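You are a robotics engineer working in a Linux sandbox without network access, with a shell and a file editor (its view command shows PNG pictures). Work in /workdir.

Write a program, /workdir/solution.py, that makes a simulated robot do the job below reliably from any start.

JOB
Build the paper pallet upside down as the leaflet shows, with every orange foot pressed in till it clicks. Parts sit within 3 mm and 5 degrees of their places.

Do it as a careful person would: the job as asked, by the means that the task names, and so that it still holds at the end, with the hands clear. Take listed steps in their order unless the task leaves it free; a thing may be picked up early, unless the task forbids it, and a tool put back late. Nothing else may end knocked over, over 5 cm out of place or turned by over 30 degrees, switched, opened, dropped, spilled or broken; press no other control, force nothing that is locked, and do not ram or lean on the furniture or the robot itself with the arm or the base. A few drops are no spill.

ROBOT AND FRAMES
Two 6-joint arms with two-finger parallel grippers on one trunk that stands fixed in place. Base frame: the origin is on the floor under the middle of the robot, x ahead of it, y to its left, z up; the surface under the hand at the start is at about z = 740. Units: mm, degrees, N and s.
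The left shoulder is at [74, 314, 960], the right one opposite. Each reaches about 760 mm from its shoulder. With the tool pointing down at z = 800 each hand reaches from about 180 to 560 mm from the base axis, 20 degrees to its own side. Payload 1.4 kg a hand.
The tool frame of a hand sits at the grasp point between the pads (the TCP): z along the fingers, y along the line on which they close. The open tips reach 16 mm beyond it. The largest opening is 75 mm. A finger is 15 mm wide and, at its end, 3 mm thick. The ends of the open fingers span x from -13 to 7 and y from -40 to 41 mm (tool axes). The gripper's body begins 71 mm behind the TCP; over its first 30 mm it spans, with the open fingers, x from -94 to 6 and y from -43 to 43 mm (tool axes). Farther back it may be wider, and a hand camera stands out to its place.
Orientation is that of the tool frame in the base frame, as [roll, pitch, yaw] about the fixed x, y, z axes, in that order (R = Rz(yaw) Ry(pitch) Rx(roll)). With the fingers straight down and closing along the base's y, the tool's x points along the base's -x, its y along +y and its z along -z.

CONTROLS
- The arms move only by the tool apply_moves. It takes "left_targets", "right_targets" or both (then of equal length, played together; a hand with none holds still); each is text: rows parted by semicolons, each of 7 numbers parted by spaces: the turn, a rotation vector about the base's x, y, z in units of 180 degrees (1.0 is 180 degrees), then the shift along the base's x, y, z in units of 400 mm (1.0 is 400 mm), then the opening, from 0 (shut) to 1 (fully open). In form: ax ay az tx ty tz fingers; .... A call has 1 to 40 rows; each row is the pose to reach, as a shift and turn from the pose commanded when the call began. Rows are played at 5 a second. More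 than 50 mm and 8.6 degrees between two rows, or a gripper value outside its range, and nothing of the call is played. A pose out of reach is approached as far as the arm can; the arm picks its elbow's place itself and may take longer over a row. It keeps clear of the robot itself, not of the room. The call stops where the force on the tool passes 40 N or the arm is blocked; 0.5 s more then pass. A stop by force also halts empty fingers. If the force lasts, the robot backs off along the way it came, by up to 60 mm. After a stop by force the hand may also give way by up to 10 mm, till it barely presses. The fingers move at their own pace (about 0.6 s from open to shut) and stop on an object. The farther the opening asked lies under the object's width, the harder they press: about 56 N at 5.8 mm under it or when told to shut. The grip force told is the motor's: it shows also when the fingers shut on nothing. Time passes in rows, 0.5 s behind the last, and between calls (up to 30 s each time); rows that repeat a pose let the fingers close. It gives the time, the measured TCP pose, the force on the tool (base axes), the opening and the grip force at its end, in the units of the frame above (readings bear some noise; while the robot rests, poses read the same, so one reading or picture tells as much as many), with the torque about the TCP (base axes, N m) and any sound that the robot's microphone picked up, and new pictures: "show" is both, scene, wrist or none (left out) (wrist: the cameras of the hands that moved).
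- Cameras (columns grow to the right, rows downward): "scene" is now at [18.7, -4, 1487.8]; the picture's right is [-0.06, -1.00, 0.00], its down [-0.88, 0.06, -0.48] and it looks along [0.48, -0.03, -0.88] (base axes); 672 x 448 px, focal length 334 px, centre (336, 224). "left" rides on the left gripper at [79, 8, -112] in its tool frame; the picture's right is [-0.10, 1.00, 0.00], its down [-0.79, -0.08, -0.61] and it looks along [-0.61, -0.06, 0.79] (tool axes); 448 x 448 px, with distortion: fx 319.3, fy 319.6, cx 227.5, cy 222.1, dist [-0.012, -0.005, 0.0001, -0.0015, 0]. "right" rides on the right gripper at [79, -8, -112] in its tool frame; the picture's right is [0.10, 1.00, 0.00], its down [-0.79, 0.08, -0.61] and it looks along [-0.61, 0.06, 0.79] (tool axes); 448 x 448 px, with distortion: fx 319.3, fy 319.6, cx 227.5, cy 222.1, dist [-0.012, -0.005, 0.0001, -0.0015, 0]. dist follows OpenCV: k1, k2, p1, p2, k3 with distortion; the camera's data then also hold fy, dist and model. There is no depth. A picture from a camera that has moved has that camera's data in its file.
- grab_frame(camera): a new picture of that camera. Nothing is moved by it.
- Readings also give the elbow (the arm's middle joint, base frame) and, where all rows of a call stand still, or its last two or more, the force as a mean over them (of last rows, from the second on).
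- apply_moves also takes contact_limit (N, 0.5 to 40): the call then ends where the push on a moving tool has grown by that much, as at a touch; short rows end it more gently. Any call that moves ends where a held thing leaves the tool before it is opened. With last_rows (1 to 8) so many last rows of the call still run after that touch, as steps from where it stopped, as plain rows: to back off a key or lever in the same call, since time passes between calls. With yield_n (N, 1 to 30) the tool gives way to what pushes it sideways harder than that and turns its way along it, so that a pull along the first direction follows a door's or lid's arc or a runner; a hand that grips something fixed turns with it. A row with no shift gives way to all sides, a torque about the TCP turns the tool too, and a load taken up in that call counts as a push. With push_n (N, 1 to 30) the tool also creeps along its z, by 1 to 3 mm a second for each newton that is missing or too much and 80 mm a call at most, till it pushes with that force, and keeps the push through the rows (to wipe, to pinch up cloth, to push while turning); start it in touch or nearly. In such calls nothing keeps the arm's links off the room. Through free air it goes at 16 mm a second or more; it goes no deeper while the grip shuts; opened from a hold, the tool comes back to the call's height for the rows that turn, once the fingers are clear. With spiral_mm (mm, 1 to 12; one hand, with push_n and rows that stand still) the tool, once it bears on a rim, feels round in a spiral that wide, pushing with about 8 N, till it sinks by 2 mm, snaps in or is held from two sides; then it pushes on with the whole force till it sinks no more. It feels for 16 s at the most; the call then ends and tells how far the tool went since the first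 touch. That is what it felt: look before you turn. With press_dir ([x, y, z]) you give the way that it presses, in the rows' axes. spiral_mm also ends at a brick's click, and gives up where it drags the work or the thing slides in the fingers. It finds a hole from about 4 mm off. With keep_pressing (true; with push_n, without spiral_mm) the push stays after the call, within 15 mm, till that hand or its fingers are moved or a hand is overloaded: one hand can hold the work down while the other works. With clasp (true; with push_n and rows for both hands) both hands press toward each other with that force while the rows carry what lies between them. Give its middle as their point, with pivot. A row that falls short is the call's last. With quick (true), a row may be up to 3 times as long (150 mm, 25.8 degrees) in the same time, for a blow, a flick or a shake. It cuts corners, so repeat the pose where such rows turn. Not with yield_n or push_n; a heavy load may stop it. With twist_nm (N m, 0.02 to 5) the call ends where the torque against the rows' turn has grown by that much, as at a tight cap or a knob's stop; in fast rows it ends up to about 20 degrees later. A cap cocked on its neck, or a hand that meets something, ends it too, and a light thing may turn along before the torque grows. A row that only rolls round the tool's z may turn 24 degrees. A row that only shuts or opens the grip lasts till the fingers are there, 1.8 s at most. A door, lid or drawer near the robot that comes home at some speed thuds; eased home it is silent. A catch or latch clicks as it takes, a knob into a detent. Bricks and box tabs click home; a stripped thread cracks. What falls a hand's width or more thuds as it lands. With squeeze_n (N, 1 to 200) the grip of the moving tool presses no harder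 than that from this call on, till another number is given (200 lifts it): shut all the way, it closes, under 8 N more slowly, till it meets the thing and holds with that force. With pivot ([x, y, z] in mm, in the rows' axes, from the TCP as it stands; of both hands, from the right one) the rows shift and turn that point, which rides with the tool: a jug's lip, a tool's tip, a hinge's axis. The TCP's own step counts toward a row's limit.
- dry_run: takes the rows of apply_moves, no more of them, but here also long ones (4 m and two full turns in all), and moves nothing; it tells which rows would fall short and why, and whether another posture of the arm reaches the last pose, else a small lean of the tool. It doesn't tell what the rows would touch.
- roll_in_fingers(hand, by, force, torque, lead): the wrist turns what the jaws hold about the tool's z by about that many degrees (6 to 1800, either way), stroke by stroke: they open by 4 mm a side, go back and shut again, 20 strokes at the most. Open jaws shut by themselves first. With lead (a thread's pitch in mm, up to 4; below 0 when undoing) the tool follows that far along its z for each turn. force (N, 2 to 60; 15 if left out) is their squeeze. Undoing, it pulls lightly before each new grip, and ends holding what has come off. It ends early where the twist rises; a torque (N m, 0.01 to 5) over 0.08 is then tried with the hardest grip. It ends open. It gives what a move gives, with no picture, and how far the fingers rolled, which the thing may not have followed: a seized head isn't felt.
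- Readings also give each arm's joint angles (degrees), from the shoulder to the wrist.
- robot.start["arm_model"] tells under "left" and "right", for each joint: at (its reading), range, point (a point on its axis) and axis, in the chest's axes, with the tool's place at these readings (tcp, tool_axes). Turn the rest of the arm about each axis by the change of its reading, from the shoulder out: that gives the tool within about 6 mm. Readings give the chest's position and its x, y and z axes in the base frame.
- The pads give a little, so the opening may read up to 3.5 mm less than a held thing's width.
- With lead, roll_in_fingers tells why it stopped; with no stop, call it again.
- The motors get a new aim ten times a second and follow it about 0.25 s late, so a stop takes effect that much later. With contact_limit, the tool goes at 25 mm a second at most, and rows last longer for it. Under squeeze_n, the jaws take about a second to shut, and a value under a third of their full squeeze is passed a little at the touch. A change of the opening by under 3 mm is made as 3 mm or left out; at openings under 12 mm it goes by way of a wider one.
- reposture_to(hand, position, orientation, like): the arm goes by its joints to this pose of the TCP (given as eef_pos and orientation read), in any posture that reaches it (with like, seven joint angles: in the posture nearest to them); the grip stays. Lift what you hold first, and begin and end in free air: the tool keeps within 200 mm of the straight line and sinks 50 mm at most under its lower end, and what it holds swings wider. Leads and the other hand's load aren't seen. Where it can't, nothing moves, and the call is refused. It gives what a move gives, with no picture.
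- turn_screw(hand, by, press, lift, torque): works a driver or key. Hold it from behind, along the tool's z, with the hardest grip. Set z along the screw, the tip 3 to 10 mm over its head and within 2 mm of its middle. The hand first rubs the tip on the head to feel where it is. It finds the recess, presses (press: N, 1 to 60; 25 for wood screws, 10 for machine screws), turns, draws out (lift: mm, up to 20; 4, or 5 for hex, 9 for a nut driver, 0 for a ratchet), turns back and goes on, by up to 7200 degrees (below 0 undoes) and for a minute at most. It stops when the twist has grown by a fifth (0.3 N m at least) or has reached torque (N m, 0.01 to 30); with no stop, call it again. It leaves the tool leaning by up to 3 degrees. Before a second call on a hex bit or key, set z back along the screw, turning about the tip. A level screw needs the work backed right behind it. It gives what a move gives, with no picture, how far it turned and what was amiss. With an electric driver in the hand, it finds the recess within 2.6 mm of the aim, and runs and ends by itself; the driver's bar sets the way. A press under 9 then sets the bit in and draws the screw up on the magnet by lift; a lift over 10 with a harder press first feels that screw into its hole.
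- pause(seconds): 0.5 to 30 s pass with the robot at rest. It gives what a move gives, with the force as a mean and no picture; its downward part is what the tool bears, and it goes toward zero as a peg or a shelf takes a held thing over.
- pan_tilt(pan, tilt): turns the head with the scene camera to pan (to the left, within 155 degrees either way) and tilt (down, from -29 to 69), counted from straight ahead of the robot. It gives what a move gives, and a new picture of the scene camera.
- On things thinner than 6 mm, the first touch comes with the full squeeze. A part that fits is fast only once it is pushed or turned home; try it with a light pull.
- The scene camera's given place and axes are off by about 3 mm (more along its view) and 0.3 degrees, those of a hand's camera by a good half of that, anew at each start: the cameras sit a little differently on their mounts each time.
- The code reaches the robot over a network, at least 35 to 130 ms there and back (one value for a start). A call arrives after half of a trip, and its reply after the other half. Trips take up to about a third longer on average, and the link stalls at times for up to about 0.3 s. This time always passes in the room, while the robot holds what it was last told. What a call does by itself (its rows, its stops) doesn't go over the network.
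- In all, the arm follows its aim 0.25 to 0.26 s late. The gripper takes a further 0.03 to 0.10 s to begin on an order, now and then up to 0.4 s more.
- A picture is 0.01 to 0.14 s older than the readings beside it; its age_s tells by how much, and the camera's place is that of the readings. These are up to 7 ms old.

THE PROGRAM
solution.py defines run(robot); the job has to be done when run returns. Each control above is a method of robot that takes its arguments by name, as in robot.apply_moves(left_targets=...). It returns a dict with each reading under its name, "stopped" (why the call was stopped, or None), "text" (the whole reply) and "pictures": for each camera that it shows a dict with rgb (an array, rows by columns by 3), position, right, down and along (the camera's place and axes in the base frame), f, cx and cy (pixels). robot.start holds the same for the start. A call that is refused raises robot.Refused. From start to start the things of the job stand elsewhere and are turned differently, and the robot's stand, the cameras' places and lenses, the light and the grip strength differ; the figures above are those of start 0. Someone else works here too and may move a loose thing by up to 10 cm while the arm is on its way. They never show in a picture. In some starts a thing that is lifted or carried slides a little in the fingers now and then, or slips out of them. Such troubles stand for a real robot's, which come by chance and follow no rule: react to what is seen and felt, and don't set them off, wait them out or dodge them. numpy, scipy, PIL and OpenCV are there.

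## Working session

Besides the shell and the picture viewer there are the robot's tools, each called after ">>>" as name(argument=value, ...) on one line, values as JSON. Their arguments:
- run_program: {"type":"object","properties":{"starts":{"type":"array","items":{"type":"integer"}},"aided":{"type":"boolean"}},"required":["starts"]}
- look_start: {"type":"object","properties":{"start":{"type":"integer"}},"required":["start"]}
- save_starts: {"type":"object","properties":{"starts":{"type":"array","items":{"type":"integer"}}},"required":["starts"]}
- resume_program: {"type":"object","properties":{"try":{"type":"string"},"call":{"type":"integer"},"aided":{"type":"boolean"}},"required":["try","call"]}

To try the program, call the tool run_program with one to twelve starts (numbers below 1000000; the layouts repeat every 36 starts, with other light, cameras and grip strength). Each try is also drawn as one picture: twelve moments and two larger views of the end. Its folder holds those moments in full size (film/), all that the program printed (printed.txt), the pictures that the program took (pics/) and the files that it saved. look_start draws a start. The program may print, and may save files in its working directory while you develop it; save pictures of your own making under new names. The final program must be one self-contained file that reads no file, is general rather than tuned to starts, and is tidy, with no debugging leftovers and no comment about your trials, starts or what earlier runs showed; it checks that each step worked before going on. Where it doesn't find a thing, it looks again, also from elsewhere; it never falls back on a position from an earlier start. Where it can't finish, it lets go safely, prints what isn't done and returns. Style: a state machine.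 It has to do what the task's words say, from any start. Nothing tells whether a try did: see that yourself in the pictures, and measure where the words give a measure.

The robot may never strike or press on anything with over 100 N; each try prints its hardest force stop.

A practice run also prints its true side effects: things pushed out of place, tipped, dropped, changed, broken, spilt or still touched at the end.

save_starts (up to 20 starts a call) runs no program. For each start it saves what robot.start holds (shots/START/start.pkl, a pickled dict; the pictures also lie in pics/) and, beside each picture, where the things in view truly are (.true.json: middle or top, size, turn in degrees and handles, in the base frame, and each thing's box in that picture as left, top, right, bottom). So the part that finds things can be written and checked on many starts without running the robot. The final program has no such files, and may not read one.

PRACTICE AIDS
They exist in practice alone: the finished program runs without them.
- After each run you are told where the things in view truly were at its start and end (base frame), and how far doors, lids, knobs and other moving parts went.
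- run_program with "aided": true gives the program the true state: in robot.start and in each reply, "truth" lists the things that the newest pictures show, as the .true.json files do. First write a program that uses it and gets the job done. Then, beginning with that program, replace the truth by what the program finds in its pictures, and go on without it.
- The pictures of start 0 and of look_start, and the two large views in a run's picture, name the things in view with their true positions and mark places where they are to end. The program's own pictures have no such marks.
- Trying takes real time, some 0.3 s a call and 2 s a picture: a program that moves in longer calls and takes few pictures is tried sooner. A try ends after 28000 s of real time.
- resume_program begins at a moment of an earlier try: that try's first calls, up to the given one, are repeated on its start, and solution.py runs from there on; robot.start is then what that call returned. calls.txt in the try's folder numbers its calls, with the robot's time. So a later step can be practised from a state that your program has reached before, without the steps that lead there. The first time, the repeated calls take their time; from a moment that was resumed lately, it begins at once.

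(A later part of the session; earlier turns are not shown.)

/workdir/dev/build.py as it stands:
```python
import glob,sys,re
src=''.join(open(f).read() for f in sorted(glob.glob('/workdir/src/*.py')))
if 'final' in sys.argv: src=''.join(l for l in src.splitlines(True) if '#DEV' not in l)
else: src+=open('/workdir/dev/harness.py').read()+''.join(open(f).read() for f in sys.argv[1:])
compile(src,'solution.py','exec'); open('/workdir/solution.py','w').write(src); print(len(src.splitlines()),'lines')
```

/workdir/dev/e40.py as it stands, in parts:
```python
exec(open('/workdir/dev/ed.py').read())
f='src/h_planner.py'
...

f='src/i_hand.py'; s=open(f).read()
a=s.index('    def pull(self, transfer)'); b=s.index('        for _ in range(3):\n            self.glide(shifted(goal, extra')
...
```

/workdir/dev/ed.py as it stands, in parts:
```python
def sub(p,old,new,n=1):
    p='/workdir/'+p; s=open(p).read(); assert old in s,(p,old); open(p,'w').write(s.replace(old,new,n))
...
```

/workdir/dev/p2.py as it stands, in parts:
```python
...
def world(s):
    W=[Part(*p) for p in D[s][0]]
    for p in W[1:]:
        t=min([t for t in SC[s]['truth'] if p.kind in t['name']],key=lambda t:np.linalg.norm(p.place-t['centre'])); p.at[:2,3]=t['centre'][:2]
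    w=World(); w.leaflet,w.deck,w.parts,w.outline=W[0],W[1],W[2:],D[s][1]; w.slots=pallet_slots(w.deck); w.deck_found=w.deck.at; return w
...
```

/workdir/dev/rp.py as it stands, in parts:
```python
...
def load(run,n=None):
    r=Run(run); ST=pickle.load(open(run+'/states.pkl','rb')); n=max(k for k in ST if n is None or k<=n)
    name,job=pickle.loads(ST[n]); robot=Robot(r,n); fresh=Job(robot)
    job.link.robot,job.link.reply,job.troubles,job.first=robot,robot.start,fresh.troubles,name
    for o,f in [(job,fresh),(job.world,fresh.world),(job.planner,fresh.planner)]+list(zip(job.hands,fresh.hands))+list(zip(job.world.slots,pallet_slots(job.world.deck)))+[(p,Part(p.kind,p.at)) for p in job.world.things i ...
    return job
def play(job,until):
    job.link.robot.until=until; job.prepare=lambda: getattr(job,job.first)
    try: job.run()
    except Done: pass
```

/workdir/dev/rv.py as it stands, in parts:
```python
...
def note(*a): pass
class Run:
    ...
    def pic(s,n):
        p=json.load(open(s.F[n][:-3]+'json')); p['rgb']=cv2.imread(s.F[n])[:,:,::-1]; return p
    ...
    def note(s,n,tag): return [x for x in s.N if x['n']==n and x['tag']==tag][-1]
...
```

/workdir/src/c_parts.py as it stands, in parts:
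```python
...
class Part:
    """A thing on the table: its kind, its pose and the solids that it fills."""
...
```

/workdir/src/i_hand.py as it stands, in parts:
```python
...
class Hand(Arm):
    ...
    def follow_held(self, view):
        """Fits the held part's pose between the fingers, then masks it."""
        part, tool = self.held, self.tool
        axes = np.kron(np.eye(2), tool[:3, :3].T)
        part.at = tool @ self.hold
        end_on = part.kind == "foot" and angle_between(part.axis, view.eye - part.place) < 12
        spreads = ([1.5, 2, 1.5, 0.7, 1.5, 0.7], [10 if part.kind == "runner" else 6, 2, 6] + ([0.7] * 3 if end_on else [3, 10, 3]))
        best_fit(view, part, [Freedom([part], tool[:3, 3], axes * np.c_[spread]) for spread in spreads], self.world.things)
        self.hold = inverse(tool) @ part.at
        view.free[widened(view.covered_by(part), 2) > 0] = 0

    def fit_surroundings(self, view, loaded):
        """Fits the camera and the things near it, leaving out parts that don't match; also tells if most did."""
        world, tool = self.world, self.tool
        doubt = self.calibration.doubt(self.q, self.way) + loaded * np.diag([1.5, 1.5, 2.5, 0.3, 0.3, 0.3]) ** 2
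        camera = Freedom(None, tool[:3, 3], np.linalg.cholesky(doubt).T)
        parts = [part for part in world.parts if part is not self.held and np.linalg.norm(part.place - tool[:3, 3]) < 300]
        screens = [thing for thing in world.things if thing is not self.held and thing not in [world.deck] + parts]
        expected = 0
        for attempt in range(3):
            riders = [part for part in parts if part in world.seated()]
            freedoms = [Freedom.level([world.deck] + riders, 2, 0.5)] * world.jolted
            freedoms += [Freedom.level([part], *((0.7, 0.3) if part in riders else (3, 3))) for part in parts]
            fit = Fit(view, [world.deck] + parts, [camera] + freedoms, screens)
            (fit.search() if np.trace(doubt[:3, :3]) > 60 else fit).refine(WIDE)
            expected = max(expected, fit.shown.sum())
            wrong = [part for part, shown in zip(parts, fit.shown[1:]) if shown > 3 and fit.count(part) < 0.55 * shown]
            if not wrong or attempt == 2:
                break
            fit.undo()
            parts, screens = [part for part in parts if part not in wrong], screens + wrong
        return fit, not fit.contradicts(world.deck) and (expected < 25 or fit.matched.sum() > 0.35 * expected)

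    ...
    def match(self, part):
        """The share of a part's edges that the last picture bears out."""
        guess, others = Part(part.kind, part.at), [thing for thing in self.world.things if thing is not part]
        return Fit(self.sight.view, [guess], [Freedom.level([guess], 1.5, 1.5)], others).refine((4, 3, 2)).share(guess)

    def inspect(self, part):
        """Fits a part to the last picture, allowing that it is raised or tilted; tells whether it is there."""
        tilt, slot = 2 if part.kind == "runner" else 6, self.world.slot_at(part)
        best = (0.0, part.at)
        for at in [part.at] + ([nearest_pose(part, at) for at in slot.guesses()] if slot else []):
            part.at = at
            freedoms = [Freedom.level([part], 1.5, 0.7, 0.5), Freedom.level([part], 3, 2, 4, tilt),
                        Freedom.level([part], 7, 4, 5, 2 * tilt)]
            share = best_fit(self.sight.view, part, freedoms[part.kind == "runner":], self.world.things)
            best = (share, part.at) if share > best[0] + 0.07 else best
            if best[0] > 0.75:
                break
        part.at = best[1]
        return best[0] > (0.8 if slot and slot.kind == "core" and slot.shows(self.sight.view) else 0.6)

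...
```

View /workdir/dev/a.png

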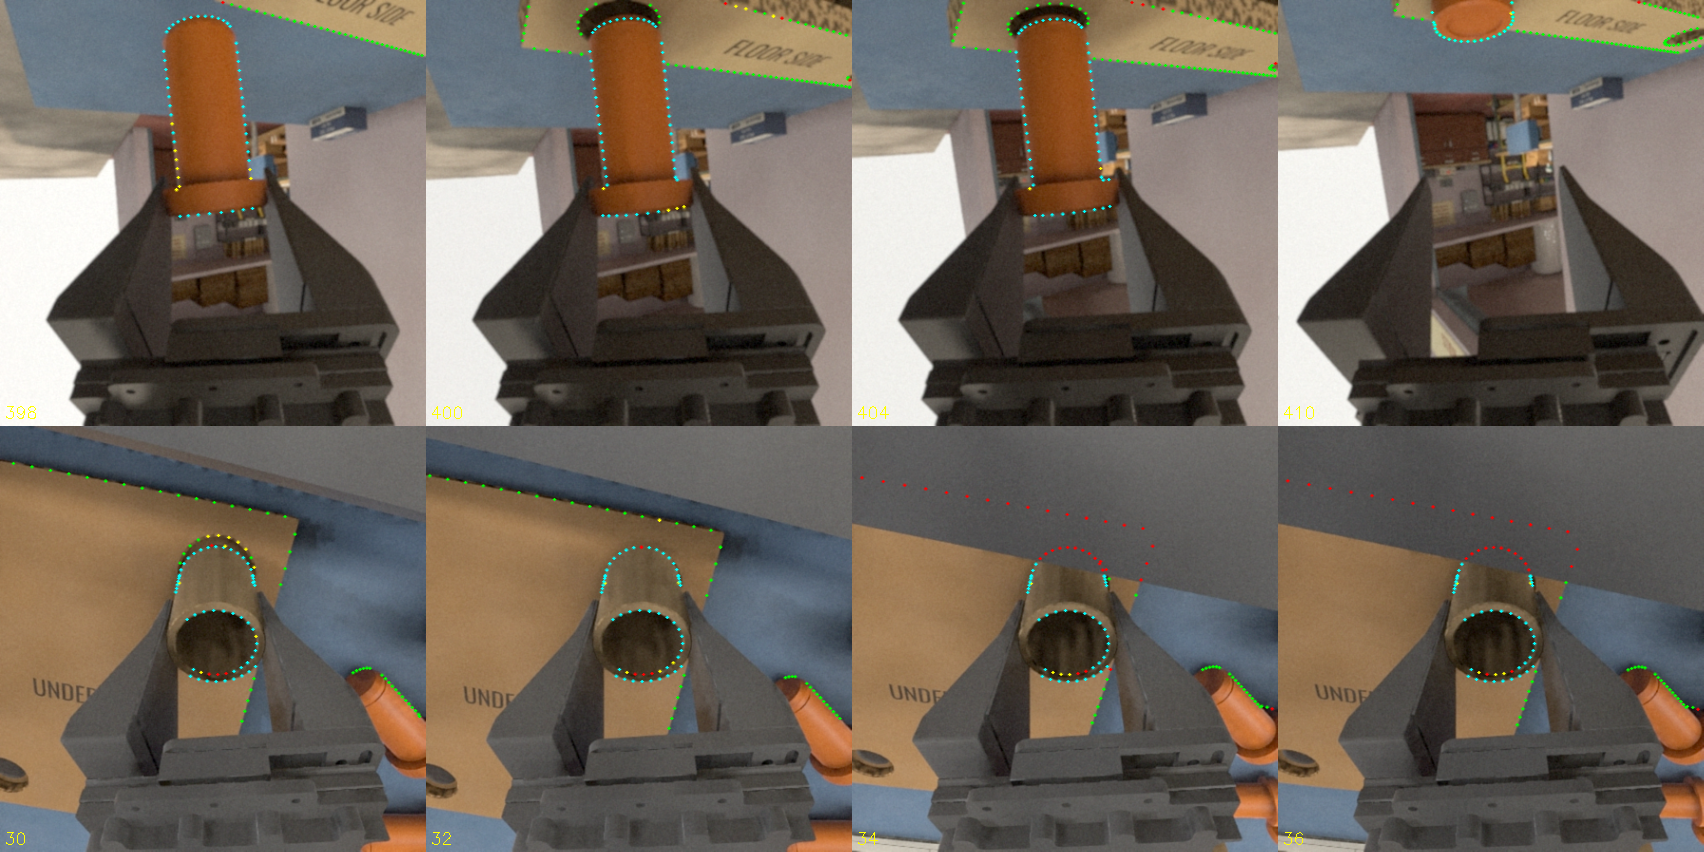

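```bash
cd /workdir && cat src/e_plan.py; cat > dev/q6.py <<'EOF'
exec(open('/workdir/dev/rv.py').read())
r=Run('runs/041_start128')
for n in (30,32,34,36):
    nt=r.note(n,'look'); print(n,nt['camera'][:3,3],nt['camera'][:3,2],r.pic(n)['position'])
EOF
python dev/q6.py; awk '$1>=24 && $1<=37' runs/041_start128/log.txt | grep "PLAN\|CALL\|room"
```

```text
# ------------------------------------------------------------------ grasps

DOWN = np.diag([-1.0, 1, -1])
PAD = np.array([-3.0, 0, 1])
FINGER_END = 16.0
ROBOT_BODY = [Part("robot", pose((0, 0, 585)), [(np.array([166.0, 440, 300]), 0.0, False)]),
              Part("robot", pose((0, 0, 1200)), [(np.array([60.0, 60, 400]), 0.0, True)])] + [
              Part("robot", pose(arm_base(side)), [(np.array([55.0, 55, 90]), 0.0, True)]) for side in SIDES]


def finger_rows(width):
    """Slices through a finger, from its tip back: z, least and greatest x, inner and outer y."""
    z = np.array([14.0, 4, -8, -21, -35, -49, -63])
    back = np.interp(z, [-58, -48, -35, -20, 0, 16], [-95, -80, -59, -39, -16, -6])
    return np.c_[z, back, np.full(7, 6.0), np.full(7, width / 2), width / 2 + 4 + 0.3 * (14 - z)]


def hand_balls(side, width):
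    """Balls that fill the hand at an opening: x, y, z and radius in the tool's frame."""
    balls = [(x, y, -84, 18) for x in (-80, -56, -32, -8) for y in (-28, 0, 28)]
    balls += [(-44, 0, -125, 38), (-44, 0, -190, 68), (25, 0, -128, 12), (55, 0, -128, 12), (87, 8 * SIDES[side], -123, 20)]
    for z, back, front, inner, outer in finger_rows(width):
        radius = (outer - inner) / 2
        for x in np.linspace(back + radius, front - radius, 2 if z > 0 else 4):
            balls += [(x, sense * (inner + radius), z, radius) for sense in (-1, 1)]
    return np.array(balls)


def part_balls(part):
    if part.kind == "runner":
        return np.array([(x, y, 0, 11) for x in np.linspace(-142, 142, 15) for y in (-20, 0, 20)])
    return np.array([(0, 0, z, 26) for z in ((-24, 0, 28) if part.kind == "foot" else (-16, 16))])


def clearance(tools, balls, obstacles):
    """For each tool pose, the least gap between its balls and the table or the obstacles, up to 30."""
    points = (tools[:, :3, :3] @ balls[:, :3].T + tools[:, :3, 3:]).transpose(0, 2, 1).reshape(-1, 3)
    radii = np.tile(balls[:, 3], len(tools))
    low, high = points.T - radii - 30, points.T + radii + 30
    gaps = np.minimum(points[:, 2] - TABLE - radii, 30)
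    for obstacle in obstacles:
        least, most = obstacle.bounds()
        near = np.flatnonzero((low[0] < most[0]) & (high[0] > least[0]) & (low[1] < most[1]) & (high[1] > least[1])
                              & (low[2] < most[2]))
        gaps[near] = np.minimum(gaps[near], obstacle.distance(points[near]) - radii[near] - obstacle.margin)
    return gaps.reshape(len(tools), -1).min(axis=1)


def first_touch(tools, balls, part):
    """The middle of the ball that first meets the part as the tool goes through these poses."""
    points = np.array([carry(tool, balls[:, :3]) for tool in tools])
    gaps = part.distance(points) - balls[:, 3]
    step = np.maximum(gaps.min(axis=1), 0).argmin()
    return points[step, gaps[step].argmin()]


class Grasp:
    """A way to hold a part: how far along it, how the hand leans against it, and the width held.

    An awkward grasp may also stop short of the part's middle, or close askew to it.
    With no width, it is a touch with the tips of the shut fingers.
    """

    def __init__(self, along, lean, width, cost=0.0, short=0.0, skew=0.0):
        self.along, self.lean, self.width, self.cost, self.short, self.skew = along, lean, width, cost, short, skew
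        self.opening = 72 if skew else min(width + 16, 72) if width else 0
        self.point = PAD + short * UP if width else np.array([-6 * np.sign(lean), 0, FINGER_END])

    def tools(self, part, side):
        """The tool poses that hold the part in this way."""
        turn = rot_y(self.lean) @ DOWN
        if part.kind == "runner":
            tip = FINGER_END * math.cos(math.radians(self.lean)) + 6 * abs(math.sin(math.radians(self.lean)))
            return part.at @ SPINS[[0, len(SPINS) // 2]] @ pose((self.along, 0, tip - 4.5), turn)
        first = UP if abs(part.axis[2]) < 0.8 else part.place - arm_base(side)
        across = unit(np.cross(part.axis, first))
        frame = pose(part.place + part.axis * self.along, np.c_[np.cross(across, part.axis), across, part.axis])
        return frame @ SPINS @ pose(turn=rot_x(self.skew) @ turn) @ pose(-self.point)


def hole_slant(along, lean):
    """How slantwise the hand's camera sees the best hole of a runner that is held in this way; infinite if it sees none."""
    holes = (np.array([[-HOLE_OUT, 0, 0], [HOLE_OUT, 0, 0]]) - [along, 0, 0]) @ rot_y(lean) @ DOWN
    angles = np.degrees(np.arctan2(79 - holes[:, 0], 115 + holes[:, 2]))
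    return np.where((angles > 9) & (angles < 51), np.abs(angles - lean), np.inf).min()


SPINS = np.array([pose(turn=rot_z(angle)) for angle in range(0, 360, 12)])
GRASPS = {
    "core": [Grasp(16, lean, 44, 0.004 * abs(lean)) for lean in range(-64, 65, 8)]
            + [Grasp(21, lean, 44, 0.5 + (short / 11) ** 2, short) for lean in (-56, -62, -66, -69) for short in (7, 13, 19)],
    "foot": [Grasp(35, lean, 48, 0.008 * abs(lean)) for lean in range(-84, 85, 6)],
    "runner": [Grasp(along, lean, 58, 0.01 * abs(along) + (hole_slant(along, lean) / 50) ** 2)
               for along in range(-90, 91, 15) for lean in range(-45, 28, 9) if hole_slant(along, lean) < 90],
}
PRESSES = [Grasp(FOOT_HALF, lean, 0) for lean in range(-60, 31, 3)]
STROKE, HOOK = Grasp(0, 0, 0), Grasp(0, 0, 0)
AWKWARD_GRASPS = {
    "core": [Grasp(along, lean, 44, (short / 11) ** 2, short) for along in (-16, 0, 16, 23) for short in (0, 7, 13, 19)
             for lean in range(-132, 133, 6)],
    "foot": [Grasp(along, sense * lean, width, (short / 9) ** 2 + (skew / 22) ** 2, short, skew)
             for along, width in ((35, 48), (8, 34), (-14, 34), (-30, 34)) for short in (0, 6, 11) for skew in (0, -18, 18, -34, 34)
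             for lean in range(24, 157, 12) for sense in (-1, 1) if short < 11 or width < 48]
            + [Grasp(-34, lean, 34, 2.4 + (skew / 22) ** 2, 14, skew) for lean in range(-153, -131, 3) for skew in range(-24, 25, 8)],
    "runner": [Grasp(along, lean, 58, 0.01 * abs(along)) for along in range(-125, 126, 25) for lean in range(-60, 61, 15)],
}


def backed_off(tools, share=1.0):
    """Where the hand waits and looks before it goes in to these poses."""
    return shifted(tools, share * (35 * UP - 55 * tools[..., :3, 2]))


def reach_costs(arm, tools, width, obstacles):
    """How awkward it is to go to each pose, back off from it and lift from it; infinite if it can't be done."""
    ways = np.array([tools, backed_off(tools, 0.35), backed_off(tools), raised(tools, 70)])
    beyond = arm.calibration.overreach(ways)
    ways[..., :3, 3] -= beyond
    beyond = np.linalg.norm(beyond, axis=-1)
    joints = arm.calibration.joints(ways)
    room = np.minimum(joint_room(joints[0]), joint_room(joints[1:]).min(axis=0) + 2)
    costs = np.full(len(tools), np.inf)
    fit = np.flatnonzero((room > 3) & (beyond[0] == 0) & (beyond[1] < 4) & (tools[:, 2, 2] < 0.15))
    if len(fit):
        gap = clearance(ways[:3, fit].reshape(-1, 4, 4), hand_balls(arm.side, width), obstacles).reshape(3, -1).min(axis=0)
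        lean = np.arccos(-tools[fit, 2, 2].clip(-1, 1))
        bend = np.degrees(np.sqrt((arm.calibration.slack(tools[fit]) + 1.8) / 64.5)) - 8
        costs[fit] = (np.where(gap > 0.5, 2.5 * np.exp(-gap.clip(0) / 4), np.inf) + 2 * np.exp(-room[fit] / 8)
                      + 2 * np.exp(-bend / 10) + 0.6 * lean ** 2 + 0.5 * np.abs(tools[fit, 2, 1]) + tools[fit, 2, 1] ** 2)
    for failed in arm.failed_poses:
        costs += np.exp(-(((tools - failed)[:, :3] / [0.4, 0.4, 0.4, 40]) ** 2).sum(axis=(1, 2)))
    return costs


class Stand:
    """A pose in which a part rests, with the cost and the best tool pose for each arm and grasp there."""

    def __init__(self, part, arms, grasps, obstacles, cost=0.0):
        self.part, self.cost = part, cost
        self.options = [(arm, grasp) for arm in arms for grasp in grasps]
        tools = np.array([grasp.tools(part, arm.side) for arm, grasp in self.options])
        costs = np.empty(tools.shape[:2])
        for arm, opening in {(arm, grasp.opening) for arm, grasp in self.options}:
            these = [(a, grasp.opening) == (arm, opening) for a, grasp in self.options]
            costs[these] = reach_costs(arm, tools[these].reshape(-1, 4, 4), opening, obstacles).reshape(-1, tools.shape[1])
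        self.costs = costs.min(axis=1) + [grasp.cost / 2 for _, grasp in self.options]
        self.tools = tools[np.arange(len(tools)), costs.argmin(axis=1)]


class Transfer:
    """One arm taking a part at one tool pose and putting it down at another."""

    def __init__(self, part, arm, grasp, take, put, cost, goal=None):
        self.part, self.arm, self.grasp, self.take, self.put = part, arm, grasp, take, put
        self.cost, self.origin, self.goal, self.slot = cost, part.at, goal, None

    @classmethod
    def between(cls, source, target):
        costs = source.costs + target.costs + source.cost + target.cost
        best = int(costs.argmin())
        return cls(source.part, *source.options[best], source.tools[best], target.tools[best], costs[best], target.part.at)


def cheapest_route(sources, relays, targets):
    """The cheapest chain of up to three transfers from a source to a target: its cost and its first transfer."""
    onward = {target: 0.0 for target in targets}
    for _ in range(2):
        onward.update({relay: min(Transfer.between(relay, stand).cost + rest for stand, rest in onward.items())
                       for relay in relays})
    routes = [(Transfer.between(source, stand), rest) for source in sources for stand, rest in onward.items()]
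    return min(((first.cost + rest, first) for first, rest in routes), key=lambda route: route[0], default=(np.inf, None))
30 [168.23  72.93 943.78] [ 0.44  0.06 -0.89] [162.6, 56.4, 940.4]
32 [162.98  71.16 945.91] [ 0.43  0.06 -0.9 ] [157.0, 54.6, 942.5]
34 [136.43  59.36 922.49] [ 0.58  0.12 -0.81] [131.0, 41.7, 920.9]
36 [136.18  59.65 922.21] [ 0.58  0.12 -0.81] [130.9, 41.5, 920.9]
28    room 19.2 0.0
30    room 19.6 0.0
```

```bash
cd /workdir && cat > dev/e1.py <<'EOF'
exec(open('/workdir/dev/ed.py').read())
f='src/i_hand.py'
sub(f,'for spread in spreads], self.world.things)','for spread in spreads], self.obstacles)')
sub(f,'screens = [thing for thing in world.things if thing is not self.held and thing not in [world.deck] + parts]','screens = [thing for thing in self.obstacles if thing not in [world.deck] + parts]')
sub(f,'freedoms[part.kind == "runner":], self.world.things)','freedoms[part.kind == "runner":], self.obstacles)')
sub(f,'''        guess, others = Part(part.kind, part.at), [thing for thing in self.world.things if thing is not part]
''','''        guess, others = Part(part.kind, part.at), [thing for thing in self.obstacles if thing is not part]
''')
EOF
python dev/e1.py; python dev/q4.py 0 0 2>/dev/null >/dev/null; cat > dev/q4.py <<'EOF'
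exec(open('/workdir/dev/rp.py').read())
VERB=True
job=load('runs/'+sys.argv[1],int(sys.argv[2])); play(job,int(sys.argv[3]))
EOF
python dev/q4.py 041_start128 24 34 | tail -8 | cut -c1-170; cat src/b_arm.py src/h_planner.py
```

```text
      fit 0.64 [29.5] [-2.02  0.18  9.07  0.46 -2.31  0.09]
   look d25/26 f15/15 [ 0.52 -0.17  0.16 -0.04 -0.09  0.01]
   hover 1 miss [-1.88 -1.04  0.19 -0.05 -0.21  0.01] error [ 0.98  0.06 -0.77  0.17 -0.06 -0.07] [0.3 0.7 2.2]
      fit 0.4 [8.4] [ 0.2  -0.04  0.08  0.    0.03 -0.  ]
      fit 0.31 [5.8] [-1.57 -0.11 -3.01  0.65 -1.73  0.03]
   look d6/6 f5/6 [-0.34  0.07 -1.32 -0.06  0.09  0.04]
   peck 1 [-1.56 -0.72  5.82 -0.95  1.03  0.  ] [5.83 5.81] [2.4 0.  6.4]
   room 19.7 0.0


# --------------------------------------------------------------------- arm

class Calibration:
    """Kalman filter on how the true tool pose differs from the one that is read.

    State: joint offsets (6), passing joint errors (6), base shift and tilt (6),
    tool shift and turn (6), sag of shoulder, elbow and wrist (3) and more or less backlash (6).
    """

    PASSING = slice(6, 12)
    SPREAD = np.r_[1, 1.5, 2, 2, 2, 3, [0.18] * 6, 6, 6, 3, 0.3, 0.3, 0.01, 2, 2, 2, 0.3, 0.3, 0.01, 1, 1, 0.7,
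                   [0.08] * 6]
    BACKLASH = np.array([0.17, 0.07, 0.07, 0.09, 0.09, 0.09])

    def __init__(self, side):
        self.side = side
        self.x = np.zeros(len(self.SPREAD))
        self.P = np.diag(self.SPREAD ** 2)

    @property
    def backlash(self):
        return np.maximum(self.BACKLASH + self.x[27:], 0)

    def _joint_errors(self, q, way, x):
        sag = np.sin(np.radians(np.cumsum(q[1:4]) - [0, FOREARM_BEND, 0]))
        return x[:6] + x[self.PASSING] - (self.BACKLASH + x[27:]) * way + np.r_[0, x[24:27] * sag, 0, 0]

    def _frames(self, x):
        base = pose(arm_base(self.side))
        return nudged(base, x[12:18]) @ inverse(base), nudged(np.eye(4), x[18:24])

    def tool(self, q, way=0, x=None):
        """True tool pose at the readings q, reached with the joints moving that way."""
        x = self.x if x is None else x
        base, tool = self._frames(x)
        return base @ forward(self.side, q + self._joint_errors(q, way, x)) @ tool

    def nominal(self, T):
        base, tool = self._frames(self.x)
        return inverse(base) @ T @ inverse(tool)

    def slack(self, T):
        """How much farther the arm may stretch at true tool poses; it sways if it is read as far straighter than it is."""
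        true, read = (np.hypot(*arm_plane(self.side, at)[2:]) for at in (T, self.nominal(T)))
        return LONGEST_REACH - np.maximum(true, read + np.maximum(np.maximum(read - true, 0) ** 2 / 34 - 1.8, 0))

    def overreach(self, T):
        """The shifts by which true tool poses lie beyond reach."""
        azimuth, _, out, up = arm_plane(self.side, T)
        way = unit(np.stack([out * np.cos(azimuth), out * np.sin(azimuth), up], axis=-1))
        return way * np.maximum(-self.slack(T), 0)[..., None]

    def joints(self, T):
        """The readings at which the tool truly has the pose T (or a stack of poses), or comes nearest to it."""
        true = backward(self.side, self.nominal(shifted(T, -self.overreach(T))))
        sag = np.sin(np.radians(np.cumsum(true[..., 1:4], axis=-1) - [0, FOREARM_BEND, 0]))
        q = true - self.x[:6] - self.x[self.PASSING]
        q[..., 1:4] -= self.x[24:27] * sag
        return q

    def travelled(self, by):
        keep = np.ones(len(self.x))
        keep[self.PASSING] = np.exp(-np.abs(by).max() / 40 - np.minimum(np.abs(by), 1) * 0.1)
        self.x *= keep
        self.P = self.P * np.outer(keep, keep) + np.diag((1 - keep ** 2) * self.SPREAD ** 2)

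    def distrust(self):
        """Allows for a larger error of the joints where the arm stands now."""
        self.P[self.PASSING, self.PASSING] += np.eye(6) * 0.6 ** 2

    def _slope(self, q, way):
        here = self.tool(q, way)
        steps = np.eye(len(self.x)) * 0.01
        return np.array([twist_between(here, self.tool(q, way, self.x + s)) for s in steps]).T / 0.01

    def doubt(self, q, way):
        slope = self._slope(q, way)
        return slope @ self.P @ slope.T

    def learn(self, q, way, seen, doubt_after):
        """Takes in a tool pose and its covariance that were fitted from the present doubt."""
        slope = self._slope(q, way)
        before = slope @ self.P @ slope.T
        gain = self.P @ slope.T @ np.linalg.inv(before)
        for _ in range(3):
            self.x = self.x + gain @ twist_between(self.tool(q, way), seen)
        self.P = self.P - gain @ (before - doubt_after) @ gain.T


class Mishap(Exception):
    """A step did not go as meant."""


class Link:
    """The robot's controls, with the last readings and all that was heard."""

    def __init__(self, robot):
        self.robot, self.reply, self.sounds, self.arms = robot, robot.start, [], []

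    def call(self, name, **arguments):
        reply = getattr(self.robot, name)(**arguments)
        logcall(name, arguments, reply)  #DEV
        if reply.get("heard"):
            self.sounds.append(str(reply["heard"]))
        if "left_eef_pos" in reply:
            self.reply = reply
            for arm in self.arms:
                arm.refresh()
        return reply

    @property
    def clicks(self):
        return sum(sound.count("snap") for sound in self.sounds)

    def view(self, camera):
        return View(self.call("grab_frame", camera=camera)["pictures"][camera])


class Arm:
    """Moves one arm by true tool poses, leading each joint by what its friction holds back."""

    STIFFNESS = np.array([80.0, 80, 80, 10, 10, 10])

    def __init__(self, link, side):
        self.link, self.side = link, side
        self.calibration = Calibration(side)
        self.q = self._read_joints()
        self.aim, self.aim_known = self.q.copy(), True
        self.way = np.zeros(6)
        self.bias = np.array([0, -0.2, -0.1, -0.1, 0, 0])
        self.drag = np.array([0.45, 1.2, 0.8, 0.8, 0.65, 0.6])
        self.opening, self.failed_poses = 75.0, []
        link.arms.append(self)

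    def _read_joints(self):
        return np.delete(np.array(self.link.reply[self.side + "_joint angles"], float), 2)

    def refresh(self):
        """Takes the joints from the pose reading, which is finer than the joint readings."""
        read = self._read_joints()
        fine = backward(self.side, self.read_pose())
        q = np.clip(fine, read - 0.06, read + 0.06) if np.all(np.abs(fine - read) < 1) else read
        self.calibration.travelled(np.where(np.abs(q - self.q) > 0.1, q - self.q, 0))
        self.way = np.clip(self.way + (q - self.q) / 0.2, -1, 1)
        self.q = q

    def read_pose(self):
        reply = self.link.reply
        turn = Rotation.from_euler("xyz", reply[self.side + "_orientation"], degrees=True)
        return pose(reply[self.side + "_eef_pos"], turn.as_matrix())

    @property
    def tool(self):
        return self.calibration.tool(self.q, self.way)

    @property
    def width(self):
        return self.link.reply[self.side + "_width"]

    @property
    def force(self):
        return np.array(self.link.reply[self.side + "_force"])

    def _rows_between(self, last, aim):
        count = 1
        while True:
            rows = [last + (aim - last) * k / count for k in range(count + 1)]
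            poses = [forward(self.side, row) for row in rows]
            steps = np.array([twist_between(a, b) for a, b in zip(poses, poses[1:])])
            excess = max(np.linalg.norm(steps[:, :3], axis=1).max() / 48, np.linalg.norm(steps[:, 3:], axis=1).max() / 8.4,
                         np.abs(aim - last).max() / count / 10)
            if excess <= 1:
                return rows[1:]
            count = max(count + 1, int(count * excess))

    def play(self, aims, **options):
        """Plays joint aims as rows."""
        rows = [row for last, aim in zip([self.aim] + list(aims), aims) for row in self._rows_between(last, aim)]
        for first in range(0, len(rows), 40):
            batch, origin = rows[first:first + 40], forward(self.side, self.aim)
            steps = [twist_between(origin, forward(self.side, aim)) for aim in batch]
            text = "; ".join(" ".join("%.5f" % v for v in (*s[3:] / 180, *s[:3] / 400, self.opening / 75)) for s in steps)
            reply = self.link.call("apply_moves", **{self.side + "_targets": text}, **options)
            self.aim = batch[-1]
            short = any("out of reach" in key for key in reply)
            if reply["stopped"] or short:
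                self.aim, self.aim_known = self.q + self.bias, False
            if reply["stopped"] or short and np.abs(steps).max() > 0.01:
                raise Mishap("the %s arm stopped: %s" % (self.side, reply["stopped"] or "out of reach"))

    def lead(self, q):
        """How far each joint's aim has to run ahead of it; the shoulder rubs harder the more it bears."""
        out = np.linalg.norm(arm_chain(self.side, q)[1][3, :2] - arm_base(self.side)[:2])
        return self.drag * [1, max(out, 230) / 340, 1, 1, 1, 1]

    def follow(self, path, rest=1, free=True):
        """Leads the joints through these angles; in free air it learns from where they come to rest."""
        play = self.calibration.backlash
        aims, last, way, run = [], self.q - play * self.way, self.way * 0.6, np.zeros(6)
        for q in path:
            moving = np.abs(q - last) > 0.08
            run = np.where(moving, np.where(run * (q - last) > 0, run, 0) + q - last, run)
            way, last = np.where(moving, np.sign(q - last), way), np.where(moving, q, last)
            aims.append(np.clip(last + self.bias + way * (self.lead(q) + play), JOINT_LOW + 0.3, JOINT_HIGH - 0.3))
        self.play(aims + aims[-1:] * rest)
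        self.way = np.where(np.abs(run) > 0.35, np.sign(run), self.way)
        if free and self.aim_known:
            miss = np.where(np.abs(way) == 1, np.clip(last + way * play - self.q, -1, 1), 0)
            self.bias += 0.3 * miss
            self.drag = np.clip(self.drag + 0.08 * way * miss, 0.2, 1.8)
        elif free:
            self.aim, self.aim_known = self.q + self.bias + way * self.lead(self.q), True

    def line(self, start, goal, step):
        """Joint angles along the straight way between two tool poses."""
        twist = twist_between(start, goal)
        count = int(max(np.linalg.norm(twist[:3]), 4 * np.linalg.norm(twist[3:])) / step) + 1
        return list(self.calibration.joints(np.array([nudged(start, twist * k / count) for k in range(1, count + 1)])))

    def glide(self, goal, step=12.0, free=True):
        self.follow(self.line(self.tool, goal, step), free=free)

    def descend(self, goal, height):
        """Comes down to a pose from this height, each time in the same way, so that its miss repeats."""
        top = raised(goal, height)
        rise = self.line(self.tool, raised(self.tool, max(0.0, top[2, 3] - self.tool[2, 3])), 12)
        way_down = self.line(top, goal, 3.5)
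        start = self.calibration.joints(top)
        still = np.abs(way_down[-1] - start) < 0.4
        aside = start - 0.8 * still * np.where(way_down[-1] - start < -0.05, -1, 1)
        self.follow(rise + [aside, aside, start] + way_down, free=False)

    def bearing(self, force):
        """The change of the joints' aims that makes the tool bear down, slantwise where that spares the weak wrist."""
        here = forward(self.side, self.q)[:3, 3]
        levers = np.array([forward(self.side, self.q + step)[:3, 3] - here for step in np.eye(6) * 0.01]) / math.radians(0.01)
        down, out = (np.degrees(force * levers @ way / 1000 / self.STIFFNESS)
                     for way in (-UP, unit((here - arm_base(self.side)) * [1, 1, 0])))
        change = down + out * np.clip((np.clip(down[3], -5, 5) - down[3]) / out[3], -0.3, 0.3)
        return np.r_[change[:3], np.clip(change[3:], -6, 6)]

    def grip(self, opening, rows=4, **options):
        self.opening = opening
        self.play([self.aim] * rows, **options)


# ---------------------------------------------------------------- planning

RELAY_COST, RAKE_COST = 0.9, 0.6
ROLLING_RADIUS, EASY_REACH = 204.0, 570.0
MOST_DECK_SHIFT, MOST_DECK_TURN = 41.0, 18.0
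GYRATIONS = {"deck": 190.0, "runner": 130.0}
RAKE_TURNS = np.array([rot_z(yaw) @ rot_y(-lean) @ DOWN @ rot_z(roll)
                       for yaw in (-20, 0, 20) for lean in range(22, 77, 6) for roll in range(-90, 91, 30)])


def dragged(board, point, by):
    """The deck or a runner as it lies once one of its points has been drawn along."""
    lever = np.cross(UP, point - board.place) / GYRATIONS[board.kind]
    shift = np.linalg.solve(np.eye(3) + np.outer(lever, lever), by)
    return Part(board.kind, nudged(board.at, np.r_[shift, 0, 0, math.degrees(lever @ shift / GYRATIONS[board.kind])]))


class Planner:
    """Chooses the next transfer: straight to a slot, by way of a free spot, or to get at a part."""

    def __init__(self, arms, world):
        self.arms, self.world = arms, world
        self.fetched = []

    def nearest_arm(self, place):
        return min(self.arms, key=lambda arm: np.linalg.norm(place - arm_base(arm.side)))

    def stand(self, part, things, cost=0.0, grasps=None):
        obstacles = [thing for thing in things if thing is not part] + ROBOT_BODY
        return Stand(part, self.arms, grasps or GRASPS[part.kind], obstacles, cost)

    def target(self, slot, things):
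        """The stand in a slot. A foot is held so that the camera sees its end and the hole."""
        stand = self.stand(Part(slot.kind, slot.release), things)
        if slot.kind == "foot":
            stand.costs += [np.inf if not -57 < grasp.lean < 15 else 0.04 * max(grasp.lean + 6, 0) for _, grasp in stand.options]
        return stand

    def free_spots(self, things, room):
        """Spots of the table with this much room round them, the roomiest of each patch, with their room."""
        spots = []
        for corner in [np.array([x, y, TABLE]) for x in (300, 440, 580) for y in range(-600, 601, 150)]:
            patch = level_grid(corner, 70, 14).reshape(-1, 3)
            gaps = np.min([thing.distance(patch + 15 * UP) for thing in things + ROBOT_BODY], axis=0)
            gaps = np.minimum(gaps, depth_inside(self.world.outline, patch) - 30)
            best = (np.minimum(gaps, room + 40) - 0.05 * np.linalg.norm(patch - corner, axis=1)).argmax()
            if gaps[best] > room:
                spots.append((patch[best], gaps[best]))
        return spots

    def relays(self, kind):
        """Stands on the deck in which the part is upright and can be taken afresh, also by the other arm."""
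        deck, things = self.world.deck, self.world.things
        lanes = [(a + b) / 2 for a, b in zip(COLUMNS, COLUMNS[1:])]
        parts = [Part(kind, deck.at @ pose((x, y, DECK_HALF[2] + RESTS[kind][0][1]), rot_z(90)))
                 for x in lanes for y in ((0,) if kind == "runner" else (-90, 0, 90))]
        others = [thing for thing in things if thing is not deck]
        return [self.stand(part, things, RELAY_COST + 0.3 * (kind == "foot")) for part in parts
                if clearance(raised(part.at, 15)[None], part_balls(part), others)[0] > 12]
< truncated lines 316-326 >
...sources, [], targets)
        if sources and cost > 2 * RELAY_COST + 1:
            cost, first = cheapest_route(sources, self.relays(slots[0].kind), targets)
        if first:
            first.slot = next((slot for slot in slots if np.allclose(slot.release, first.goal)), None)
        return cost, first

    def placement(self, part, arm, grasp, take, spots, others):
        """The transfer that sets the part, held at this tool pose, down on the handiest of these spots."""
        across = unit(take[:3, 1] - part.axis * (take[:3, 1] @ part.axis))
        level = np.array([np.cross(across, part.axis), across, part.axis]) @ part.at[:3, :3]
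        rests = [(sense * tilt, height) for tilt, height in RESTS[part.kind][:2] for sense in ((1, -1) if tilt else (1,))]
        rests += [(180, CORE_HALF)] * (part.kind == "core")
        rests = [pose(height * UP, rot_y(tilt) @ level) for tilt, height in rests]
        rests.append(shifted(nearest_pose(part, part.at_rest(0)), -part.place * [1, 1, 0]))
        goals = np.array([pose(spot, rot_z(turn)) @ rest for spot, _ in spots for rest in rests for turn in range(0, 360, 20)])
        puts, out = goals @ inverse(part.at) @ take, (goals[:, :3, 3] - arm_base(arm.side))[:, :2]
        costs = np.repeat([math.exp((48 - gap) / 20) for _, gap in spots], len(goals) // len(spots))
        costs += ((np.linalg.norm(out, axis=1) - 400) / 130) ** 2 + 0.4 * (1 + (unit(out) * goals[:, :2, 2]).sum(axis=1))
        lying = np.abs(goals[:, 2, 2]) < 0.5
        costs += {"core": 3.0 * lying, "foot": 1.5 * ~lying, "runner": 0}[part.kind]
        costs += 0.5 * reach_costs(arm, puts, grasp.opening, others + ROBOT_BODY)
        for best in np.argsort(costs)[:np.isfinite(costs).sum()]:
            goal, balls = goals[best][None], part_balls(part)
            if clearance(raised(goal, 2 - clearance(goal, balls, [])[0]), balls, others)[0] > 0:
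                return Transfer(part, arm, grasp, take, puts[best], costs[best], goals[best])
        return None

    def spots_for(self, part, others):
        return self.free_spots(others, 60 if part.kind == "runner" else 48)

    def set_aside(self, hand, grasp):
        """The transfer that frees a hand of what it holds, or None."""
        part = Part(hand.held.kind, hand.tool @ hand.hold)
        others = [thing for thing in self.world.things if thing is not hand.held]
        spots = self.spots_for(part, others)
        return self.placement(part, hand, grasp, hand.tool, spots, others) if spots else None

    def fetch(self, part, things, away_from=None):
        """The transfer that sets the part down where it is easy to take, or None."""
        others = [thing for thing in things if thing is not part]
        stand = Stand(part, self.arms, AWKWARD_GRASPS[part.kind], things + ROBOT_BODY)
        spots = [(spot, gap) for spot, gap in self.spots_for(part, others)
                 if away_from is None or np.linalg.norm(spot - away_from) > 200]
        best, order = None, np.argsort(stand.costs)
        for option in np.r_[order[:6], order[6:120:8]] if spots else ():
            if stand.costs[option] + 0.3 < (best.cost if best else np.inf):
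                transfer = self.placement(part, *stand.options[option], stand.tools[option], spots, others)
                if transfer:
                    transfer.cost += stand.costs[option]
                    best = transfer if best is None or transfer.cost < best.cost else best
        slide = self.runner_pull if part.kind == "runner" else self.rake
        slide = slide(part, others) if away_from is None and not (best and best.cost < 2.2) else None
        return min(filter(None, (best, slide)), key=lambda transfer: transfer.cost, default=None)

    def rake_ways(self, part, home, others):
        """Costs, directions and lengths of the best clear ways home; a lying foot rolls round in a circle."""
        lengths, ways = np.arange(15, 226, 15), []
        if part.kind == "foot" and abs(part.axis[2]) < 0.8:
            apex = pose(part.place - ROLLING_RADIUS * part.axis)
            tracks = [(unit(sense * np.cross(UP, part.axis) + 0.3 * unit(home)), 0.0,
                       [apex @ pose(turn=rot_z(sense * angle)) @ inverse(apex) @ part.at for angle in np.degrees(lengths / ROLLING_RADIUS)])
                      for sense in (-1, 1)]
        else:
            tracks = [(way, 3 * (way @ part.axis) ** 2, [shifted(part.at, length * way) for length in lengths[:6]])
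                      for way in [rot_z(angle) @ unit(home) for angle in range(-48, 49, 12)]]
        for way, cost, poses in tracks:
            gaps = clearance(raised(poses, 8), part_balls(part), others)
            clear = np.cumprod(gaps > min(gaps[0], 2) - 1).sum()
            gains = np.linalg.norm(home) - np.linalg.norm((part.place + home - np.array(poses)[:clear, :3, 3])[:, :2], axis=1)
            if clear >= 3 and gains.max() > 15:
                slow = 0.08 * max(40 - gains[:6].max(), 0) + 0.5 * max(3 - gains[0], 0)
                ways.append((cost + 30 / gains.max() + slow, way, lengths[clear - 1]))
        return sorted(ways, key=lambda way: way[0])[:2]

    def rake(self, part, others):
        """The stroke of the shut fingers, over a far part or in a core's bore, that draws it nearer; or None."""
        arm = self.nearest_arm(part.place)
        home = (arm_base(arm.side) - part.place) * [1, 1, 0]
        if np.linalg.norm(home) < 600:
            return None
        upright, balls, best = abs(part.axis[2]) > 0.8, hand_balls(arm.side, 0), None
        top = part.place + UP * (part.bounds()[1][2] - part.place[2] if upright else SOLIDS[part.kind][0][0][0])
        by_bore = upright and part.kind == "core"
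        hooks = np.array([(-short, 8, 1.5 + short / 8) for short in (0, 4, 8)] if by_bore else
                         [(behind, depth, 25 / behind - depth / 30) for behind in (32, 40, 48, 56) for depth in (3, 10, 17)])
        turns = rot_z(heading(-home)) @ RAKE_TURNS
        for way_cost, way, length in self.rake_ways(part, home, others):
            tips = np.array([pose(top - behind * way - depth * UP, turn) for behind, depth, _ in hooks for turn in turns])
            tools, (behind, depth, costs) = tips @ pose(-FINGER_END * UP), np.repeat(hooks, len(turns), axis=0).T
            costs = RAKE_COST + costs + way_cost + 0.35 * reach_costs(arm, tools, 0, others + ROBOT_BODY)
            options = np.argsort(costs)[:np.isfinite(costs).sum()]
            if len(options) and not by_bore:
                options = options[clearance(tools[options], balls, [part]) > -2]
            for option in options[:60]:
                stroke = 60 if by_bore else min(length + 15, 2 * behind[option])
                twist = np.r_[stroke * way - (21 - depth[option]) * UP, 12 * np.cross(unit(home), UP)]
                path = np.array([nudged(tips[option], share * twist) for share in np.linspace(0, 1, 13)]) @ pose(-FINGER_END * UP)
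                askew = 0 if upright else (first_touch(path, balls, part) - part.place) @ part.axis * (part.axis @ unit(home))
                cost = costs[option] + max(askew, 0) / 12
                if (cost < (best.cost if best else np.inf) and clearance(path[3::3], balls, others).min() > 1
                        and not arm.calibration.overreach(path).any()):
                    best = Transfer(part, arm, STROKE, tools[option], path[-1], cost, shifted(part.at, 0.6 * stroke * way))
        return best

    def ways_to_fetch(self, part):
        """Costs and transfers that bring a part within easy reach, or clear a neighbour out of its way."""
        things, fetch = self.world.things, self.fetch(part, self.world.things)
        again = 2.5 * self.fetched.count(part) + part.failures
        ways = [(fetch.cost + again, fetch)] if fetch else []
        if not fetch or fetch.cost + again > 4:
            others = [other for other in self.world.loose() if 0 < np.linalg.norm(other.place - part.place) < 230]
            for other in sorted(others, key=lambda other: np.linalg.norm(other.place - part.place))[:3]:
                fetch = self.fetch(other, things, part.place)
                if fetch:
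                    freed = self.fetch(part, [thing for thing in things if thing is not other])
                    own = 0.5 * fetch.cost + 2.5 * self.fetched.count(other) + other.failures
                    ways.append((own + again + (freed.cost if freed else 12), fetch))
        return ways

    def walled_in(self):
        """The loose feet that would be much harder to take once cores and runners stand on the deck."""
        world = self.world
        fixed = [thing for thing in world.things if thing.kind not in STEPS] + ROBOT_BODY
        built = [Part(slot.kind, slot.at) for slot in world.slots]

        def cost(foot, obstacles):
            return min(Stand(foot, self.arms, AWKWARD_GRASPS["foot"], obstacles + [foot]).costs.min(), 20)

        return [foot for foot in world.loose("foot") if world.deck.distance(foot.place) < 130 and foot not in self.fetched
                and cost(foot, fixed + built) > max(cost(foot, fixed) + 0.7, 1.8)]

    def in_the_way(self, slots):
        """The loose parts that lie where the parts of these slots have to go."""
        points = np.vstack([carry(raised(slot.at, up), part_balls(slot)[:, :3]) for slot in slots for up in (0, 30)])
        room = 12 if slots[0].kind == "runner" else 28
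        return [part for part in self.world.loose() if part.distance(points).min() < room]

    def next_transfer(self, slots):
        """What to move next so that one of these slots gets filled, or None."""
        fixed = [thing for thing in self.world.things if thing not in self.world.loose()]
        slots = [slot for slot in slots if np.isfinite(self.target(slot, fixed).costs).any()]
        if not slots:
            return None
        ways = [] if self.world.seated() else [way for foot in self.walled_in() for way in self.ways_to_fetch(foot)]
        ways = [way for way in ways if way[0] < 10]
        if not ways:
            parts = self.in_the_way(slots)[:1] or self.world.loose(slots[0].kind)
            ways = [self.route([part for part in parts if part.kind == slots[0].kind], slots)]
            if ways[0][0] > 6.5:
                ways += [(cost + 3.5, fetch) for part in parts for cost, fetch in self.ways_to_fetch(part)]
        cost, best = min(ways, key=lambda way: way[0])
        return best if np.isfinite(cost) else None

    def hardest_slot(self, deck, enough=20.0):
        """The cost of the hardest slot with the deck lying so, up to enough; far out, the arm also presses weakly."""
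        fixed, slots, worst = [deck] + [thing for thing in self.world.things if thing.kind == "leaflet"], pallet_slots(deck), 0.0
        outs = [min(np.linalg.norm((slot.at[:3, 3] - arm_base(side))[:2]) for side in SIDES) for slot in slots]
        for number in np.argsort(outs)[::-1]:
            worst = max(worst, (outs[number] - EASY_REACH) / 20)
            if worst < enough:
                built = [Part(slot.kind, slot.at) for slot in slots[:number]]
                worst = max(worst, self.target(slots[number], fixed + built).costs.min())
        return min(worst, enough)

    def best_pull(self, board, holes, lengths, judge, least):
        """The pull with the shut fingers in a hole of a board that the judge rates best, if below least; else None."""
        others, best = [thing for thing in self.world.things if thing is not board] + ROBOT_BODY, None
        for x, y in holes:
            hole = Part("foot", board.at @ pose((x, y, -FOOT_HALF - 3)))
            hooks = [(arm, np.vstack([grasp.tools(hole, arm.side) for grasp in PRESSES if abs(grasp.lean) < 20]))
                     for arm in self.arms]
            hooks = [(arm, tools, reach_costs(arm, tools, 0, others)) for arm, tools in hooks]
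            hooks = [hook for hook in hooks if np.isfinite(hook[2]).any()]
            for way, length in itertools.product(SPINS[::2, :3, 0], lengths) if hooks else ():
                moved = dragged(board, hole.place, length * way)
                if depth_inside(self.world.outline, carry(moved.at, np.c_[holes, np.zeros(len(holes))])).min() < 10:
                    continue
                cost = 0.004 * length + judge(moved, least - 0.004 * length)
                for arm, tools, costs in hooks if cost < least else ():
                    costs = cost + 0.03 * (costs + reach_costs(arm, shifted(tools, (length + 25) * way), 0, others))
                    if costs.min() < least:
                        least, hook = costs.min(), tools[costs.argmin()]
                        best = Transfer(board, arm, HOOK, hook, shifted(hook, length * way), least, moved.at)
        return best

    def deck_pull(self):
        """If a slot is hardly within reach, the short pull at the deck that helps most, or what clears its way; else None."""
        world = self.world
        others = [thing for thing in world.things if thing is not world.deck] + ROBOT_BODY

        def judge(deck, enough):
            change = twist_between(world.deck_found, deck.at)
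            met = [other for other in others if deck.gap_to(other) < (15 if other.kind == "runner" else 3)]
            if (np.linalg.norm(change[:3]) > MOST_DECK_SHIFT or abs(change[5]) > MOST_DECK_TURN or 0.3 * len(met) > enough
                    or any(other.kind not in STEPS for other in met)):
                return np.inf
            return 0.3 * len(met) + self.hardest_slot(deck, enough - 0.3 * len(met))

        least = self.hardest_slot(world.deck) - 0.4
        pull = self.best_pull(world.deck, HOLES, (40, 30, 20, 10), judge, least) if least > 1.5 else None
        met = [part for part in world.loose() if pull and part.failures < 2 and Part("deck", pull.goal).gap_to(part) < 3]
        return met and self.fetch(met[0], world.things, world.deck.place) or pull

    def runner_pull(self, runner, others):
        """The pull that draws a runner out to where the fingers have room to grip it, or None."""
        def judge(moved, enough):
            gaps = clearance(raised([runner.at, moved.at], 8), part_balls(runner), others)
            return np.inf if gaps[1] < min(gaps[0], 2) - 3 else 2 * RAKE_COST + self.stand(moved, others).costs.min()

        return self.best_pull(runner, [(-HOLE_OUT, 0), (HOLE_OUT, 0)], (70, 45), judge, 12.0)

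    def press(self, slot):
        """The arm and the tool pose with which to press a foot, with the wrist as near above it as can be; or None."""
        stand = self.stand(slot.part, self.world.things, grasps=PRESSES)
        wrists = np.array([arm_chain(arm.side, arm.calibration.joints(tool))[1][2]
                           for (arm, _), tool in zip(stand.options, stand.tools)])
        costs = stand.costs + ((wrists - slot.part.place)[:, :2] ** 2).sum(axis=1) / 55 ** 2
        option = costs.argmin()
        return (stand.options[option][0], stand.tools[option]) if np.isfinite(costs[option]) else None
```

```bash
cd /workdir && python dev/build.py && python dev/smoke.py runs/021_start9 140 2>&1 | tail -3
```

```text
2497 lines
Trouble: a core is not where it was
calls 133 robot s 274.3 real s 22 cpu 26
replayed
```

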